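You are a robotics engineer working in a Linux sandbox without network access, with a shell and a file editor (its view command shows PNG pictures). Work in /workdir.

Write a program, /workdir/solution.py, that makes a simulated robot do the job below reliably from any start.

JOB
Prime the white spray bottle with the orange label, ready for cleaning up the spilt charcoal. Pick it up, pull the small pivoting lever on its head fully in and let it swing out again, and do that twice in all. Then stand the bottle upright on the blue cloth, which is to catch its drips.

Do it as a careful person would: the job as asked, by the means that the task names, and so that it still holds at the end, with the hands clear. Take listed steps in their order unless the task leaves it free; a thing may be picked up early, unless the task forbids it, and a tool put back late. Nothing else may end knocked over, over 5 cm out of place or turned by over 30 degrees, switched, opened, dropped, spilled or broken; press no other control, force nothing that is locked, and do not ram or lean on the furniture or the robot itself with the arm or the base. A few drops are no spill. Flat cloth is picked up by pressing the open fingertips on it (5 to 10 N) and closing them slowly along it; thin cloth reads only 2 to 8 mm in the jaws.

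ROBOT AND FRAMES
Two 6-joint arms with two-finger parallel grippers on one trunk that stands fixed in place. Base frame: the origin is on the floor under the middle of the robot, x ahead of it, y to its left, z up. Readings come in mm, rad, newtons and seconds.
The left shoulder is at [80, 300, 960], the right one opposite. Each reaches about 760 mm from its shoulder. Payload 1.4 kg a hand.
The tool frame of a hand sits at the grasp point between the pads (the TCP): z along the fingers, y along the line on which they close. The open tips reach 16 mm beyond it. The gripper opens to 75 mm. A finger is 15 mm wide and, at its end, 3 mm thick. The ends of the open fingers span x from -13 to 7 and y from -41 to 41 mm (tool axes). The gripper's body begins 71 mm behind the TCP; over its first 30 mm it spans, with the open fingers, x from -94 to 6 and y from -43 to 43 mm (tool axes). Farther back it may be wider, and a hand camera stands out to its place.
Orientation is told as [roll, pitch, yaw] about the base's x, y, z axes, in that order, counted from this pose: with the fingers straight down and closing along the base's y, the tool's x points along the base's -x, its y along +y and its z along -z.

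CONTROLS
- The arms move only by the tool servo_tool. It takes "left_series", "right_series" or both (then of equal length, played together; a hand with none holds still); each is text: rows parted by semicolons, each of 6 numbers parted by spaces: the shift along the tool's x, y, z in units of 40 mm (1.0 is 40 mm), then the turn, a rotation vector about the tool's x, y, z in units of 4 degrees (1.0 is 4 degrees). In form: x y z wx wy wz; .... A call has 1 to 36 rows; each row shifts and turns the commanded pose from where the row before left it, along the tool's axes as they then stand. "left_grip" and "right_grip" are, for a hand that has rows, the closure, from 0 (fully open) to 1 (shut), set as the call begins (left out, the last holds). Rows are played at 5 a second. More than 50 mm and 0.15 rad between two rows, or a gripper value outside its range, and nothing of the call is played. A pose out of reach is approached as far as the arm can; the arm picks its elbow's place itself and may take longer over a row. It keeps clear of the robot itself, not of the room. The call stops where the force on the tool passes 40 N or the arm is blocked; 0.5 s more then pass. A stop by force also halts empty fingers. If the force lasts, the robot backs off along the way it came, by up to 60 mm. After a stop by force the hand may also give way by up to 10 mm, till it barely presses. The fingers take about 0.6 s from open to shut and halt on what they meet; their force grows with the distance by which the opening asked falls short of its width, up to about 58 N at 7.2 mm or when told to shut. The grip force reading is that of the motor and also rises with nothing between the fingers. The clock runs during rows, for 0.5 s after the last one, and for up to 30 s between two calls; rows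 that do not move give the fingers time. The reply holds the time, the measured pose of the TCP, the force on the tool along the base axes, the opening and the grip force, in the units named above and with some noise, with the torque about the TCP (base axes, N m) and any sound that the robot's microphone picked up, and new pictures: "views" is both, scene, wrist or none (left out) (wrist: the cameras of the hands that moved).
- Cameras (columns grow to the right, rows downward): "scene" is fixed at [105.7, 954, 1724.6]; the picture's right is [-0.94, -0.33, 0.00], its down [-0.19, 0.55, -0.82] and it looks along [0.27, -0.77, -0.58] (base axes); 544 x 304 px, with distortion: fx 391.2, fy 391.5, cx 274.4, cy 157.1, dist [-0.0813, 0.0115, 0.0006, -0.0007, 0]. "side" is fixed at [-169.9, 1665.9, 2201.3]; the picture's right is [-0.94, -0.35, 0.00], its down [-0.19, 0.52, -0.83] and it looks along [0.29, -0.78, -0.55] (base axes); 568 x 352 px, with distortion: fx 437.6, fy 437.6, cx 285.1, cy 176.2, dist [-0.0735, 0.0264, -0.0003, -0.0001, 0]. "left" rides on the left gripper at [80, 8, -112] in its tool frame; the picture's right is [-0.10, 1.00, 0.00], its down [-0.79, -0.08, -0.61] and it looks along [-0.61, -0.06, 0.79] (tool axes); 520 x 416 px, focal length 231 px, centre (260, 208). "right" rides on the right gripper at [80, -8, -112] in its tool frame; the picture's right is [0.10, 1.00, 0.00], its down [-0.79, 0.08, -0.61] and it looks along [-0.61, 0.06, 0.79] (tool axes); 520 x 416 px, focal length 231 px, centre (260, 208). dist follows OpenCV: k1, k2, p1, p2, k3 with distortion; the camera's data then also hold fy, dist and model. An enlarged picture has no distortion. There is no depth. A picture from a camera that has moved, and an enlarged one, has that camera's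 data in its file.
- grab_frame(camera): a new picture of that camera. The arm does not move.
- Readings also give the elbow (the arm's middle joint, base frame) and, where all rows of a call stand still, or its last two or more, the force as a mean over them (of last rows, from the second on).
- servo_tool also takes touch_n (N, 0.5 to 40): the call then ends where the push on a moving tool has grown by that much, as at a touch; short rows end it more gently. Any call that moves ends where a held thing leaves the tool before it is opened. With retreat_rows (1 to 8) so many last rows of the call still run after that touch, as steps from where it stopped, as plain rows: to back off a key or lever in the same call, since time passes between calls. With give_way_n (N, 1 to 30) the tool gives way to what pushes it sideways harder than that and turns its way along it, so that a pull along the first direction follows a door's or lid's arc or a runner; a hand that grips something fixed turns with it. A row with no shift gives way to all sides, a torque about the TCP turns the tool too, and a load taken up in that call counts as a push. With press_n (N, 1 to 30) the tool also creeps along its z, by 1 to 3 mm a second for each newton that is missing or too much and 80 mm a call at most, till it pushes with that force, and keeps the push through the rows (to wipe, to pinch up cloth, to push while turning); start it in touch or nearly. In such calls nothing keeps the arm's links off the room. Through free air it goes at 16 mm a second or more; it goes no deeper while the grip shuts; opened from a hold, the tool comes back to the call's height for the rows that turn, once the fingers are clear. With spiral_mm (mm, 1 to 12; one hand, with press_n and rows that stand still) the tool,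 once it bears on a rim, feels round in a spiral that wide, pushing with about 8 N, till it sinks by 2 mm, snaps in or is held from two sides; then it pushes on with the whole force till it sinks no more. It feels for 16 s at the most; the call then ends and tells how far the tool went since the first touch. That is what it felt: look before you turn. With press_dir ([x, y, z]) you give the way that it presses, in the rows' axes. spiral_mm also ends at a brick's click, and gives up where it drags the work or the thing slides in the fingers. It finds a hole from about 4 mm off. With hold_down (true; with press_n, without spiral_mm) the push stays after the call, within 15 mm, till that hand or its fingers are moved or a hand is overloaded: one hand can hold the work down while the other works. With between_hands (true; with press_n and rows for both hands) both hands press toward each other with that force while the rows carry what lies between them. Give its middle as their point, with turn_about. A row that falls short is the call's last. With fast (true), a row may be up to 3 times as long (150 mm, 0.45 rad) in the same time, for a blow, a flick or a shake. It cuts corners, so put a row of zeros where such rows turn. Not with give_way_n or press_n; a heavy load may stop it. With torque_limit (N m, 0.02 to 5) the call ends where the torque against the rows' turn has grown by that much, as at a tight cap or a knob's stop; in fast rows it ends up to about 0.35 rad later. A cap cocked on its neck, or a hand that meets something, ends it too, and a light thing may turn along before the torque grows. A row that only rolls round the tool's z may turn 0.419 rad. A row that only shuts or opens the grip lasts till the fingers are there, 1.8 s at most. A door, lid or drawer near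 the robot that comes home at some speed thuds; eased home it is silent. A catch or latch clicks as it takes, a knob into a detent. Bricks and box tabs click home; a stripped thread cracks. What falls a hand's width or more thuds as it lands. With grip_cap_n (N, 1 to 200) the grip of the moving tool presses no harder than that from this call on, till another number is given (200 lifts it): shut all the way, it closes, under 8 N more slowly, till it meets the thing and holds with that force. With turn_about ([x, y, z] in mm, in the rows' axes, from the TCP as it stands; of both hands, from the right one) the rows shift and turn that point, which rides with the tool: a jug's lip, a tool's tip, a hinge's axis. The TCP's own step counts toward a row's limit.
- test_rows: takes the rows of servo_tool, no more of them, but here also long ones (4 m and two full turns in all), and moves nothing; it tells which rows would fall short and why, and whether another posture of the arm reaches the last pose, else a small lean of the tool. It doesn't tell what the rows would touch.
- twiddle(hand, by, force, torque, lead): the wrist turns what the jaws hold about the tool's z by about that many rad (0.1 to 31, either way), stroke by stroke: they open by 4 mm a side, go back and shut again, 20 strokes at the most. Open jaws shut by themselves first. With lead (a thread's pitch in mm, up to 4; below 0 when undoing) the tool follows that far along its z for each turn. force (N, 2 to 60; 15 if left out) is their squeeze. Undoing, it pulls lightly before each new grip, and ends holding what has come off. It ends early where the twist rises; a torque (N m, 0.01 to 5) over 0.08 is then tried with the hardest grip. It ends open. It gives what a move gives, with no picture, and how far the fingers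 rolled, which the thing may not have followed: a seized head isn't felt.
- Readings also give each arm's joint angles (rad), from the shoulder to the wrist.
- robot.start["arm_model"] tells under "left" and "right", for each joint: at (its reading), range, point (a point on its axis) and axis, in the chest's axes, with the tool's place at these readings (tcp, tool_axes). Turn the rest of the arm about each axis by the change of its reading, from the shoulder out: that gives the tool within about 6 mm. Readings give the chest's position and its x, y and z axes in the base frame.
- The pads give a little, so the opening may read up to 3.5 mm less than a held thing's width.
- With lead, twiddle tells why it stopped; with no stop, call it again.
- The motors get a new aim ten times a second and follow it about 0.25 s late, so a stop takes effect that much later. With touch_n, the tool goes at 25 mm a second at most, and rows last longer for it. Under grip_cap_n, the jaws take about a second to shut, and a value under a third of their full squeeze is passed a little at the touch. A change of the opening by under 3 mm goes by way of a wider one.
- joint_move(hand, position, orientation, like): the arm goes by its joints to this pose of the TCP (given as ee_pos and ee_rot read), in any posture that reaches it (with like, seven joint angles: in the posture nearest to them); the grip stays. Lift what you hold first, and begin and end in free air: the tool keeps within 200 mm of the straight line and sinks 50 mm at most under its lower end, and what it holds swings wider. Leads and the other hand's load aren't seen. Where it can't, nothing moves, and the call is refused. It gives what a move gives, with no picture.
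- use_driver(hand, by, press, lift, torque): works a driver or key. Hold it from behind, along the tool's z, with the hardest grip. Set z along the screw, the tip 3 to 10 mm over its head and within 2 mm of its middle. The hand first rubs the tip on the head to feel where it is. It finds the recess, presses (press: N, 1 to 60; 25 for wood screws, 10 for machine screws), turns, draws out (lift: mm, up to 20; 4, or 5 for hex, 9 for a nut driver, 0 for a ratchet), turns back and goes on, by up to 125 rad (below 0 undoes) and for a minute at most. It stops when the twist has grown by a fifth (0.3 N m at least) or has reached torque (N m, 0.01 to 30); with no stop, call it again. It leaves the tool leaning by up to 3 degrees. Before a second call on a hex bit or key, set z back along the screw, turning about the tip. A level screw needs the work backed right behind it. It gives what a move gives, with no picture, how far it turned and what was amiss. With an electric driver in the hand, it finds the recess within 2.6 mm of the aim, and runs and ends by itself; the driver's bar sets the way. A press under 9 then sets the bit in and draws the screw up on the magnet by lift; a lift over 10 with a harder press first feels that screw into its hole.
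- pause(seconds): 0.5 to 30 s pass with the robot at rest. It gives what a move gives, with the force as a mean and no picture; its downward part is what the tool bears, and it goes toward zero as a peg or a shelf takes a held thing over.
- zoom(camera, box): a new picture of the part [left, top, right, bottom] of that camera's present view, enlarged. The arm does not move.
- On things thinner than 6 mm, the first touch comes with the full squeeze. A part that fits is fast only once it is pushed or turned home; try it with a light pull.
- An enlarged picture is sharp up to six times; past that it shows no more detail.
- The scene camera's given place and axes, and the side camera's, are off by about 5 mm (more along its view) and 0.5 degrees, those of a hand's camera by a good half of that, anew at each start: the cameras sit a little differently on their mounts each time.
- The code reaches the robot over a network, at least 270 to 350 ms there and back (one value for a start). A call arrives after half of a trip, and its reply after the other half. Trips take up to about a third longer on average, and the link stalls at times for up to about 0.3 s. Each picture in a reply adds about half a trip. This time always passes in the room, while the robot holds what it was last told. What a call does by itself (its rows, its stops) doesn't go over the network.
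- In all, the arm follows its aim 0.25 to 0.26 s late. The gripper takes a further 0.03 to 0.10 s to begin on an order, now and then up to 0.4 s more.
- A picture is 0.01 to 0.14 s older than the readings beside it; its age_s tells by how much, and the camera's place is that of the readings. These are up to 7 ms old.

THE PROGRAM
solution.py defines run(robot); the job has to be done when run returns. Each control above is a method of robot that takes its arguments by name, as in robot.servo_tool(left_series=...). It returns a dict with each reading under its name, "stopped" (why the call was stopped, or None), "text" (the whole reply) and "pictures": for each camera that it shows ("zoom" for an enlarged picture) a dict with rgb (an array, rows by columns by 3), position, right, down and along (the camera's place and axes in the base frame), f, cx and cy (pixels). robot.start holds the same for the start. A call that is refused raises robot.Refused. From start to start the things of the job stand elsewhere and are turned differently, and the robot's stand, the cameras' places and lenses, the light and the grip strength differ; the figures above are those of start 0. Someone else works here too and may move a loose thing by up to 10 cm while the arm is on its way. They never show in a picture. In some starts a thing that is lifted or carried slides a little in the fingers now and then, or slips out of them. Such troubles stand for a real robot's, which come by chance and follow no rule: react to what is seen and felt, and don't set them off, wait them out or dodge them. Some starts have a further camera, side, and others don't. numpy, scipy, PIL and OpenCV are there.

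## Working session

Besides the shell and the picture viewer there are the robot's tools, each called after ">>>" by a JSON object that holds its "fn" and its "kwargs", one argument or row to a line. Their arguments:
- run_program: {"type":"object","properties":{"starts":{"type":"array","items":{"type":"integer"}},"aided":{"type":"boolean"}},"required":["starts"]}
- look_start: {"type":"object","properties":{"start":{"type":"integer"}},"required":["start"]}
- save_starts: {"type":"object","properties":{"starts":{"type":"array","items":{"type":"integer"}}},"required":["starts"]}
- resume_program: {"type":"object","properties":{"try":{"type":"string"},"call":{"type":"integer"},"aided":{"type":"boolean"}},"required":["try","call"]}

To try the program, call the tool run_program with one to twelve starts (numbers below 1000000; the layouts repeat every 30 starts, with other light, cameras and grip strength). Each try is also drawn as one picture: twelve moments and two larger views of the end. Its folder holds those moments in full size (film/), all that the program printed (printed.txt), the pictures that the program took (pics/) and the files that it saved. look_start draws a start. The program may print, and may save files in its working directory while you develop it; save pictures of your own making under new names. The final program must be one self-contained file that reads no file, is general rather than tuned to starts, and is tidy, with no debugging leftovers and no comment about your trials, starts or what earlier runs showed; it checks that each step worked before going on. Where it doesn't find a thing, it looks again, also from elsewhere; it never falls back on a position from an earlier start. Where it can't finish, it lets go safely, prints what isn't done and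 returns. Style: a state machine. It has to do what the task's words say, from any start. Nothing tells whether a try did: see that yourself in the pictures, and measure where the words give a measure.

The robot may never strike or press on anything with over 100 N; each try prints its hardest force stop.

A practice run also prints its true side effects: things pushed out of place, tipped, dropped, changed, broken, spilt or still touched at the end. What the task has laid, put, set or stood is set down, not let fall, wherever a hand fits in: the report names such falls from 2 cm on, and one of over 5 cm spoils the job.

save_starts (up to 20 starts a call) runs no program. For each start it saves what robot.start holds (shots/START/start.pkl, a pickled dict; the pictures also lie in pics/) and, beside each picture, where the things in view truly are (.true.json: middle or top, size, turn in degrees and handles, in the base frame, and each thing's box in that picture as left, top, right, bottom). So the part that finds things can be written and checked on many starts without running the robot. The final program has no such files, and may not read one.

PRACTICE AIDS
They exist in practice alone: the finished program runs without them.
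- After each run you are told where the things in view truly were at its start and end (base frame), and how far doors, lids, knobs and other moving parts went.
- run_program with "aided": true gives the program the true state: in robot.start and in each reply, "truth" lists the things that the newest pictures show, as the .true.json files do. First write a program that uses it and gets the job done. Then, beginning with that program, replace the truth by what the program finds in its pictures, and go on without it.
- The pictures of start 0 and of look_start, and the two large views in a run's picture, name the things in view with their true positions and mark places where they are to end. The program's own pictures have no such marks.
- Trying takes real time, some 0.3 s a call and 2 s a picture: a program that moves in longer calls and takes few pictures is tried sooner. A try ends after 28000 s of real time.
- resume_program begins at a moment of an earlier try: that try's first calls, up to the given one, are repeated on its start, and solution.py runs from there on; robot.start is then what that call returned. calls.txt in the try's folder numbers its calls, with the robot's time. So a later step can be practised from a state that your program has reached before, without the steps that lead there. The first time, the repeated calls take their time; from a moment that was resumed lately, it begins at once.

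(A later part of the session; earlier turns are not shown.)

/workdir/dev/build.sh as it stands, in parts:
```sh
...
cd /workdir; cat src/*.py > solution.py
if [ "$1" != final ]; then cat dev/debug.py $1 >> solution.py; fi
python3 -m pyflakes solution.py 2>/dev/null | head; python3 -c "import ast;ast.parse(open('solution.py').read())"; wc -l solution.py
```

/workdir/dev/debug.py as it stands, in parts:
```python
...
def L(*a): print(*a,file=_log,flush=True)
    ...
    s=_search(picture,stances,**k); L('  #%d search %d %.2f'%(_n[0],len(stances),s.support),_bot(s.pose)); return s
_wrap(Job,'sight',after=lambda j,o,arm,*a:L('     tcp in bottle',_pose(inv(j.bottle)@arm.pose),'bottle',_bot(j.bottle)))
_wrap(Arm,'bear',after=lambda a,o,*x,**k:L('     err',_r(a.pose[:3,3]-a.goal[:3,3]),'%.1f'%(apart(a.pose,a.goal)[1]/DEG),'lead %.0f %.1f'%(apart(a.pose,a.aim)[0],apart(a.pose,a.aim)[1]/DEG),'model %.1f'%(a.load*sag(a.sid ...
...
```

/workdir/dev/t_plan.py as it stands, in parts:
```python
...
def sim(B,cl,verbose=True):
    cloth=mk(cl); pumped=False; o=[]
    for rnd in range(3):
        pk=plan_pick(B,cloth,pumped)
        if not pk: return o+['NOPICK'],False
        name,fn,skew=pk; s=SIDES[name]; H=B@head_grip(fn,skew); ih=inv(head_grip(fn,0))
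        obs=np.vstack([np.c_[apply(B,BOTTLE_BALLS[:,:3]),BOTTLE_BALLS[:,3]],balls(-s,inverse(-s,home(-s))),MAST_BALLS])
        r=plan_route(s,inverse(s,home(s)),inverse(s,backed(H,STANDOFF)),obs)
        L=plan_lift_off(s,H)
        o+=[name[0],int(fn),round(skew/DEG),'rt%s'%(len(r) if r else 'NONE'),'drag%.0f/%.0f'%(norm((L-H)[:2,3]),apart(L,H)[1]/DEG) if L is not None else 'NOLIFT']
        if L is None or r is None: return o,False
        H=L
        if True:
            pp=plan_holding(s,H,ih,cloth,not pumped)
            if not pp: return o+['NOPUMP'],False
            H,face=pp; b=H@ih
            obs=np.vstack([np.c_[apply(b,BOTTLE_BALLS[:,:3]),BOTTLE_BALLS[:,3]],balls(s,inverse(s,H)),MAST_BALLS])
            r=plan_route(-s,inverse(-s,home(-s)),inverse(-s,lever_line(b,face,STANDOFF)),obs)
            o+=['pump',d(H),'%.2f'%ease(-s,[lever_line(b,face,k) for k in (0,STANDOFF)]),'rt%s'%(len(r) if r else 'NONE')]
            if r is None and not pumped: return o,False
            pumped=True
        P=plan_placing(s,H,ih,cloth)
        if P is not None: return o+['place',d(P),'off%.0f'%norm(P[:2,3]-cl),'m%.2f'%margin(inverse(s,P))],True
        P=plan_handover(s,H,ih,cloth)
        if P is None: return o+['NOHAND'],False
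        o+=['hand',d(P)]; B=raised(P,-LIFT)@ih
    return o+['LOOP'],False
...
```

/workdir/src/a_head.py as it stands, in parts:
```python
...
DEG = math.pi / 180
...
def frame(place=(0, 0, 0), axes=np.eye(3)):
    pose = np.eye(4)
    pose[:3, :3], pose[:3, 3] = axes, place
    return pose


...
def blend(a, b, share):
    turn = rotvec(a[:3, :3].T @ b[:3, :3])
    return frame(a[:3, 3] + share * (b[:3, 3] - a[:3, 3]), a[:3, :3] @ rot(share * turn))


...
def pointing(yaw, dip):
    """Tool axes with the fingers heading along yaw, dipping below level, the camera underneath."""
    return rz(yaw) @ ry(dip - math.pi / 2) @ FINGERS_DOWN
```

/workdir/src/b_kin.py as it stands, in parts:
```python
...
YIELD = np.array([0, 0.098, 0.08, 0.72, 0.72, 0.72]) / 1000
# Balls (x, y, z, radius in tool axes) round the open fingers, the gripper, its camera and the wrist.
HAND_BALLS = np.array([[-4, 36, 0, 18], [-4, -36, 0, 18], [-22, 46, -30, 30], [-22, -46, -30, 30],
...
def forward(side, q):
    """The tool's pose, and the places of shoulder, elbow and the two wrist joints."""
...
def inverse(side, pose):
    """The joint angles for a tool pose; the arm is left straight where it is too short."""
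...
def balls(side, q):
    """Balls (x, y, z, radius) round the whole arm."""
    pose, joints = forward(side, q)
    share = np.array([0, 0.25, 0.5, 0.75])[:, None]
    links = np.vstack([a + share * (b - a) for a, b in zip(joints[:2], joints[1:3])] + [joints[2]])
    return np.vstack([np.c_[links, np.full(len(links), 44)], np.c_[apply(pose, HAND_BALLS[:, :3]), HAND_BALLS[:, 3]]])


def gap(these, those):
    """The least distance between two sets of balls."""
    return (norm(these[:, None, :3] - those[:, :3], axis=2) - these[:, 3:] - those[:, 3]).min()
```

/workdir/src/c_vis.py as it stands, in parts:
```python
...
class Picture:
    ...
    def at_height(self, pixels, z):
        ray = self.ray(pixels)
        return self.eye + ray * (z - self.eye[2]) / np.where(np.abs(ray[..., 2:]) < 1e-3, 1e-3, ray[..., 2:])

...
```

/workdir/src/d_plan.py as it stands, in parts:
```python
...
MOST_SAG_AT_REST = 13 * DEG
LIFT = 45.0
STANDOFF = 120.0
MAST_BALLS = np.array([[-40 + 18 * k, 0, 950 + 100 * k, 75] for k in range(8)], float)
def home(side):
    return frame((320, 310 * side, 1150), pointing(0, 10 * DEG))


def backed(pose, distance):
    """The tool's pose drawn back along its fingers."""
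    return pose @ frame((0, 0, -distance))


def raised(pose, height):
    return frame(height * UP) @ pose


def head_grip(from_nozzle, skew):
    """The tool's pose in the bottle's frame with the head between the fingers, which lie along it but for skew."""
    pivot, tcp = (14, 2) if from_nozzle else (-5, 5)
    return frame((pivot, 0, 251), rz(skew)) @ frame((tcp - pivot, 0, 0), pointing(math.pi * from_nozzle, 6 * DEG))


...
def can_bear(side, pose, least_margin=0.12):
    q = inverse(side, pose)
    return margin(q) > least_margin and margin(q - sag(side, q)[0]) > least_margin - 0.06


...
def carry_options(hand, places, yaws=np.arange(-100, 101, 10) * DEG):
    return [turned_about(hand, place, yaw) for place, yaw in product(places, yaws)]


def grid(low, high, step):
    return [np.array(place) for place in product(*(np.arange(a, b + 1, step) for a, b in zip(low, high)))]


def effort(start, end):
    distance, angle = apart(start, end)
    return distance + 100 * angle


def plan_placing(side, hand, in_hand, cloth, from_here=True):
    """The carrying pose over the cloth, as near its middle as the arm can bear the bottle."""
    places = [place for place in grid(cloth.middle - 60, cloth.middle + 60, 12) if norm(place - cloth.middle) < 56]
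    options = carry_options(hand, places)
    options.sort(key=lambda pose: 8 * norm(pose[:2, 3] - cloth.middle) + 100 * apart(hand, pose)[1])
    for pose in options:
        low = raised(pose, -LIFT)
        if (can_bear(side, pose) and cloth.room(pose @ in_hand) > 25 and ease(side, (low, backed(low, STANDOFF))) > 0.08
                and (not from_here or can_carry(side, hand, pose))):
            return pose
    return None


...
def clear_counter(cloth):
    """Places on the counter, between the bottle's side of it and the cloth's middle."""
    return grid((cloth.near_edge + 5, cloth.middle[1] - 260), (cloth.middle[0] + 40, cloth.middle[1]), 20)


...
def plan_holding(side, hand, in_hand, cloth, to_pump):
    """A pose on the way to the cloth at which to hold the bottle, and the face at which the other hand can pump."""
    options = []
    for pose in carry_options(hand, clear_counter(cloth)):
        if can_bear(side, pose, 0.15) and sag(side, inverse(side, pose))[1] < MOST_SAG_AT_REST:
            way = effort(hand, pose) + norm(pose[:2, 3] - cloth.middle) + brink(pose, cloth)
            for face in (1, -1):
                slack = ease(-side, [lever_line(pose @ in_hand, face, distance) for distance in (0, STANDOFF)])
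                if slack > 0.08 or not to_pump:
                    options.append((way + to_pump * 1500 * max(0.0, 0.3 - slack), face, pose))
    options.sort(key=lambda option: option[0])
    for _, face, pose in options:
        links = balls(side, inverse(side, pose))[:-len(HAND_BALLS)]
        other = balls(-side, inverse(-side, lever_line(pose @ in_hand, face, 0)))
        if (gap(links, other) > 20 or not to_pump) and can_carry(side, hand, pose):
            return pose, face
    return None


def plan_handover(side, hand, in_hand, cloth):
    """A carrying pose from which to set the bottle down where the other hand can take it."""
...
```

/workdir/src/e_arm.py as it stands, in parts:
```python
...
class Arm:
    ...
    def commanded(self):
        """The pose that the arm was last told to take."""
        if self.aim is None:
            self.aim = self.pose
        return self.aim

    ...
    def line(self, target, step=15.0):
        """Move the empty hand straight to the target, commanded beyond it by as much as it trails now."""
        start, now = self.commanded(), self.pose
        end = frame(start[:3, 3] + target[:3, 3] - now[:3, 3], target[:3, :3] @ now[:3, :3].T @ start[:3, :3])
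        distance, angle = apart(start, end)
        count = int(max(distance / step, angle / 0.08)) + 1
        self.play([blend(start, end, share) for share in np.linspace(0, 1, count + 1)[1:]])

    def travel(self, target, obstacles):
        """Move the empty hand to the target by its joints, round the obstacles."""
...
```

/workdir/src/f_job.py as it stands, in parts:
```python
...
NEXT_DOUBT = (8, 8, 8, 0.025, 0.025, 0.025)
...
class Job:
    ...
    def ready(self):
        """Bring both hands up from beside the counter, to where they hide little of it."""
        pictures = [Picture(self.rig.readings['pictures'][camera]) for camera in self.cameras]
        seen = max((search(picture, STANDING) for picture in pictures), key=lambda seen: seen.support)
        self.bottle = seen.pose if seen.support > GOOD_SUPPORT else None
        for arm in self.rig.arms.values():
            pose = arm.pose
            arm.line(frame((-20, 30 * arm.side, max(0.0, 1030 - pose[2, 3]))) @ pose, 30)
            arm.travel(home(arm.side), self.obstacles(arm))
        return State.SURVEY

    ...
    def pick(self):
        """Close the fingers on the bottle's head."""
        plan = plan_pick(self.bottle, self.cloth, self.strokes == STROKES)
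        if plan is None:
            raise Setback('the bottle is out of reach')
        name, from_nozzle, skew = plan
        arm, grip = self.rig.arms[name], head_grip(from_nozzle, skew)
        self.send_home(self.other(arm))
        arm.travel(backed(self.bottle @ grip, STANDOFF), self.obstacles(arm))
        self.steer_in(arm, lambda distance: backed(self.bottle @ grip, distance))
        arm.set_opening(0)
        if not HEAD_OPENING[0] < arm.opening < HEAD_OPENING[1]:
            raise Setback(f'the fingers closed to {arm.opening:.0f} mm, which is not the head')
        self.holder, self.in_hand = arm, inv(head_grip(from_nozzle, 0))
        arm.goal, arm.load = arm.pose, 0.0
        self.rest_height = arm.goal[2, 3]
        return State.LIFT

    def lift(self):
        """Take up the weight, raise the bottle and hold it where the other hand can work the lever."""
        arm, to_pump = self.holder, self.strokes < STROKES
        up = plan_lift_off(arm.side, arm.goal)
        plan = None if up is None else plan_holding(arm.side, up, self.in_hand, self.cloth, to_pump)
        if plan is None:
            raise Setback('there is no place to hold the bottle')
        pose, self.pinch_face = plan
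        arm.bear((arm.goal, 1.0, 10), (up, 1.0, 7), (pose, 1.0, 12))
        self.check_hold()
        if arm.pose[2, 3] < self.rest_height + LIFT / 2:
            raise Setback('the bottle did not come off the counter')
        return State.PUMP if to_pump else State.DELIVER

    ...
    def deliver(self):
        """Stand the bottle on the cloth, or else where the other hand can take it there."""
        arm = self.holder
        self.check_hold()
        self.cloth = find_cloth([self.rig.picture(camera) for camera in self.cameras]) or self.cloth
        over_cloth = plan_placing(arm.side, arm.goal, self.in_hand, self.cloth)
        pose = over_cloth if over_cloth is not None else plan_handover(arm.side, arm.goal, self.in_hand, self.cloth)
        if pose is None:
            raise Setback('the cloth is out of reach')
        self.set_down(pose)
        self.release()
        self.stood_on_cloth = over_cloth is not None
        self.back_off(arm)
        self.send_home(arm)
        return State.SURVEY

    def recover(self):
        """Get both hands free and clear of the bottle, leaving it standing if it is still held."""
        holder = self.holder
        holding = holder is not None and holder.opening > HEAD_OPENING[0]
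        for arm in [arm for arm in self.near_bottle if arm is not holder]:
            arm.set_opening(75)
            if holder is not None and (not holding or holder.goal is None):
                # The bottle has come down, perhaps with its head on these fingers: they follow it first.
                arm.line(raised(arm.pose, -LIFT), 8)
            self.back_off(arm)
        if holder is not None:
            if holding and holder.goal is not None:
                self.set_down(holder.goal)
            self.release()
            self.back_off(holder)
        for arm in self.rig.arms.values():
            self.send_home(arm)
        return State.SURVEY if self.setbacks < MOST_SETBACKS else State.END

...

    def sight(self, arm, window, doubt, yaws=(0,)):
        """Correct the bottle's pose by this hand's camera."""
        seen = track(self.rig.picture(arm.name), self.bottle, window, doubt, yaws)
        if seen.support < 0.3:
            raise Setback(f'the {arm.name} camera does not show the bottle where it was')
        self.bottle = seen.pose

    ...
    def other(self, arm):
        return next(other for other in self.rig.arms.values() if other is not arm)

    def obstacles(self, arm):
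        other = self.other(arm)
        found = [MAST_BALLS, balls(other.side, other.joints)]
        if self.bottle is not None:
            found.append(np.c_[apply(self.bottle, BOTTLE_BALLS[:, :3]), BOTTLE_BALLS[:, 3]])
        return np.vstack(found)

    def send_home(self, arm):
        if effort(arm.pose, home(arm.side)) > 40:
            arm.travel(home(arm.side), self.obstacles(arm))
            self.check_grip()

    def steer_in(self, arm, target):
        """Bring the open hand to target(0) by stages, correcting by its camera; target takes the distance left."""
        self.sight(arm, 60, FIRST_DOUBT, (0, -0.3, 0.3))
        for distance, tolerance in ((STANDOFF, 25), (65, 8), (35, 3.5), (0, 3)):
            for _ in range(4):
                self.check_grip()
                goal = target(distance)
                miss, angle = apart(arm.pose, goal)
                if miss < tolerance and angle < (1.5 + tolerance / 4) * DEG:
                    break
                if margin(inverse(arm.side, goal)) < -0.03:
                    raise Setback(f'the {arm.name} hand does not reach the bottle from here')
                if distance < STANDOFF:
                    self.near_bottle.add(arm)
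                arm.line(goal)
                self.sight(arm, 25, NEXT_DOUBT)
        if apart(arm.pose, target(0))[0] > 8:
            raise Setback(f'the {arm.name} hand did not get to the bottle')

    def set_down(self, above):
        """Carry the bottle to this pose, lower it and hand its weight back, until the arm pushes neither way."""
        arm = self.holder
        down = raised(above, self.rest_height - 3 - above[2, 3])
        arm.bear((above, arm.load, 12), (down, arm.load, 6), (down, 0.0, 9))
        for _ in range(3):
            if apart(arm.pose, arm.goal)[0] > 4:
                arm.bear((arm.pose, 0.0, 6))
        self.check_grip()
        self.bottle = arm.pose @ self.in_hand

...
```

```bash
cd /workdir; python3 - <<'E'
def sub(f,a,b):
    s=open(f).read(); assert s.count(a)==1,(f,a,s.count(a)); open(f,'w').write(s.replace(a,b))
sub('src/b_kin.py',"# Balls (x, y, z, radius in tool axes)","# How far each joint trails its command for friction.\nFRICTION = np.array([0.2, 0.5, 0.45, 0.45, 0.25, 0.25]) * DEG\n# Balls (x, y, z, radius in tool axes)")
sub('src/e_arm.py','''        """Move the empty hand straight to the target, commanded beyond it by as much as it trails now."""
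        start, now = self.commanded(), self.pose
        end = frame(start[:3, 3] + target[:3, 3] - now[:3, 3], target[:3, :3] @ now[:3, :3].T @ start[:3, :3])
''','''        """Move the empty hand straight to the target, each joint commanded beyond it by as much as it will trail."""
        start, wanted = self.commanded(), inverse(self.side, target)
        change, lead = wanted - self.joints, inverse(self.side, start) - self.joints
        way = np.sign(change)
        lead = np.where(np.abs(change) > 0.1 * DEG, way * np.clip(way * lead, FRICTION, 4 * FRICTION), lead)
        end = forward(self.side, wanted + lead)[0]
''')
sub('src/d_plan.py','''def backed(''','''def aside(side):
    return frame((250, 470 * side, 1150), pointing(35 * DEG * side, 10 * DEG))


def backed(''')
sub('src/d_plan.py',"LIFT = 45.0\n","CARRY_HEIGHT = 45.0\nPUMP_HEIGHT = 62.0\n")
s=open('src/d_plan.py').read(); import re
s=re.sub(r'\bLIFT\b','CARRY_HEIGHT',s); open('src/d_plan.py','w').write(s)
sub('src/d_plan.py','''def plan_placing(side, hand, in_hand, cloth, from_here=True):
    """The carrying pose over the cloth, as near its middle as the arm can bear the bottle."""
    places = [place for place in grid(cloth.middle - 60, cloth.middle + 60, 12) if norm(place - cloth.middle) < 56]
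    options = carry_options(hand, places)
''','''def plan_placing(side, hand, in_hand, cloth, from_here=True):
    """The carrying pose over the cloth, as near its middle as the arm can bear the bottle."""
    places = [place for place in grid(cloth.middle - 60, cloth.middle + 60, 12) if norm(place - cloth.middle) < 56]
    options = carry_options(hand, places)
''')
sub('src/d_plan.py','''    for pose in carry_options(hand, clear_counter(cloth)):
        if can_bear(side, pose, 0.15)''','''    for pose in carry_options(raised(hand, to_pump * (PUMP_HEIGHT - CARRY_HEIGHT)), clear_counter(cloth)):
        if can_bear(side, pose, 0.15)''')
f='src/f_job.py'
sub(f,"self.rest_height + LIFT / 2","self.rest_height + CARRY_HEIGHT / 2")
sub(f,"arm.line(raised(arm.pose, -LIFT), 8)","arm.line(raised(arm.pose, -PUMP_HEIGHT), 8)")
sub(f,'''        over_cloth = plan_placing(arm.side, arm.goal, self.in_hand, self.cloth)
        pose = over_cloth if over_cloth is not None else plan_handover(arm.side, arm.goal, self.in_hand, self.cloth)
''','''        hand = at_height(arm.goal, self.rest_height + CARRY_HEIGHT)
        over_cloth = plan_placing(arm.side, hand, self.in_hand, self.cloth)
        pose = over_cloth if over_cloth is not None else plan_handover(arm.side, hand, self.in_hand, self.cloth)
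''')
sub(f,"down = raised(above, self.rest_height - 3 - above[2, 3])","down = at_height(above, self.rest_height - 3)")
sub('src/d_plan.py','''def head_grip(''','''def at_height(pose, z):
    return raised(pose, z - pose[2, 3])


def head_grip(''')
sub(f,'''        self.send_home(self.other(arm))
        arm.travel(backed''','''        self.make_room(self.other(arm), balls(arm.side, inverse(arm.side, self.bottle @ grip)))
        arm.travel(backed''')
sub(f,'''    def send_home(self, arm):
        if effort(arm.pose, home(arm.side)) > 40:
            arm.travel(home(arm.side), self.obstacles(arm))
            self.check_grip()
''','''    def send(self, arm, pose):
        if effort(arm.pose, pose) > 40:
            arm.travel(pose, self.obstacles(arm))
            self.check_grip()

    def send_home(self, arm):
        self.send(arm, home(arm.side))

    def make_room(self, arm, needed):
        """Keep this arm well away from these balls."""
        crowded = gap(balls(arm.side, inverse(arm.side, home(arm.side))), needed) < 90
        self.send(arm, aside(arm.side) if crowded else home(arm.side))
''')
sub(f,'''    def sight(self, arm, window, doubt, yaws=(0,)):
        """Correct the bottle's pose by this hand's camera."""''','''    def sight(self, arm, window, doubt, yaws=(0,), trust=1.0):
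        """Correct the bottle's pose by this hand's camera."""''')
sub(f,'''        self.bottle = seen.pose

    def check_grip''','''        self.bottle = blend(self.bottle, seen.pose, trust)

    def check_grip''')
sub(f,"self.sight(arm, 25, NEXT_DOUBT)","self.sight(arm, 25, NEXT_DOUBT, trust=1.0 if distance else 0.6)")
sub('dev/debug.py',"after=lambda j,o,arm,*a:","after=lambda j,o,arm,*a,**k:")
s=open('dev/t_plan.py').read()
s=s.replace("P=plan_placing(s,H,ih,cloth)","H=at_height(H,L[2,3]); P=plan_placing(s,H,ih,cloth)").replace("-LIFT","-CARRY_HEIGHT"); open('dev/t_plan.py','w').write(s)
E
python3 dev/t_plan.py | cut -c1-150; dev/build.sh
```

```text
0 [572  78] r 0 0 rt2 drag0/0 pump (575,-22,60) 0.48 rt2 place (572,78,50) off0 m0.25 0.3s
1 [522 178] r 0 0 rt2 drag10/0 pump (545,-22,60) 0.49 rt2 place (510,166,50) off17 m0.18 0.3s
2 [672 128] r 0 0 rt2 drag0/0 pump (595,-72,60) 0.49 rt2 hand (575,-52,-20) l 0 0 rt2 drag0/0 pump (615,48,10) -1.12 rtNONE place (672,128,-0) off0 m0
3 [522  78] r 0 -20 rt2 drag20/0 pump (545,-22,60) 0.49 rt2 place (522,78,60) off0 m0.54 0.4s
4 [622 178] r 0 0 rt2 drag0/0 pump (605,-82,60) 0.50 rt2 hand (565,-42,-10) l 0 0 rt2 drag0/0 pump (565,-42,-0) -1.15 rtNONE place (622,178,0) off0 m0
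5 [672 128] r 0 0 rt2 drag0/0 pump (595,-72,60) 0.49 rt2 hand (575,-52,-20) l 0 0 rt2 drag0/0 pump (615,48,10) -1.12 rtNONE place (672,128,0) off0 m0.
6 [522 128] l 0 0 rt2 drag20/0 pump (505,108,-50) 0.48 rt2 place (522,128,-50) off0 m0.80 0.4s
7 [572 128] r 0 0 rt2 drag0/0 pump (595,-32,60) 0.48 rt2 place (560,116,40) off17 m0.15 0.4s
8 [572 178] r 1 0 rt2 drag0/0 pump (515,-22,60) 0.49 rt2 place (536,142,50) off51 m0.13 0.4s
9 [522 128] r 0 0 rt2 drag0/0 pump (545,-32,60) 0.48 rt2 place (522,128,60) off0 m0.29 0.4s
10 [572 128] r 1 0 rt2 drag0/0 pump (575,-32,60) 0.48 rt2 place (560,116,40) off17 m0.15 0.4s
11 [572  78] r 1 0 rt2 drag0/0 pump (555,-22,60) 0.48 rt2 place (572,78,50) off0 m0.25 0.4s
12 [572 178] l 0 0 rt2 drag30/0 pump (555,118,-50) 0.49 rt2 place (572,178,-50) off0 m0.67 0.4s
13 [572  78] l 1 0 rt2 drag10/0 pump (555,38,-60) 0.47 rt2 place (572,78,-60) off0 m0.60 0.4s
14 [522 128] r 1 0 rt2 drag0/0 pump (545,-32,60) 0.47 rt2 place (522,128,60) off0 m0.29 0.3s
15 [572  78] r 1 0 rt2 drag0/0 pump (575,-22,60) 0.48 rt2 place (572,78,50) off0 m0.25 0.4s
16 [572 128] l 1 0 rt2 drag0/0 pump (575,108,-50) 0.50 rt2 place (572,128,-50) off0 m0.78 0.4s
17 [572 128] r 1 0 rt2 drag0/0 pump (555,-32,60) 0.47 rt2 place (560,116,40) off17 m0.15 0.3s
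18 [522 178] l 0 0 rt2 drag0/0 pump (525,178,-40) 0.50 rt2 place (522,178,-40) off0 m0.90 0.5s
19 [572 178] r 1 5 rt2 drag0/0 pump (575,-22,60) 0.48 rt2 place (536,142,50) off51 m0.13 0.3s
20 [622 178] r 1 0 rt2 drag0/0 pump (565,-22,60) 0.48 rt2 hand (565,-22,-10) l 1 0 rt2 drag0/0 pump (585,58,10) -0.25 rt3 place (622,178,10) off0 m0.6
21 [522 128] r 0 -5 rt2 drag30/0 pump (545,-32,60) 0.48 rt2 place (522,128,60) off0 m0.29 0.4s
22 [572 178] l 1 0 rt2 drag20/0 pump (515,-42,-80) 0.33 rt2 place (572,178,-60) off0 m0.46 0.4s
23 [572 128] l 0 5 rt2 drag20/0 pump (515,-12,-80) 0.33 rt2 place (572,128,-70) off0 m0.37 0.3s
24 [522 178] r 0 0 rt2 drag0/0 pump (545,38,70) 0.49 rt2 place (510,166,50) off17 m0.18 0.3s
25 [572  78] r 0 0 rt2 drag0/0 pump (595,-42,60) 0.48 rt2 place (572,78,50) off0 m0.25 0.3s
26 [522 128] r 0 0 rt2 drag0/0 pump (505,-32,60) 0.50 rt2 place (522,128,60) off0 m0.29 0.4s
27 [572  78] r 1 -40 rt2 drag0/0 pump (555,-22,60) 0.48 rt2 place (572,78,50) off0 m0.25 0.3s
28 [572 178] l 0 0 rt2 drag0/0 pump (535,38,-80) 0.30 rt2 place (572,178,-60) off0 m0.46 0.4s
29 [572 128] r 0 0 rt2 drag0/0 pump (595,-32,60) 0.48 rt2 place (560,116,40) off17 m0.15 0.3s
1149 solution.py
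```

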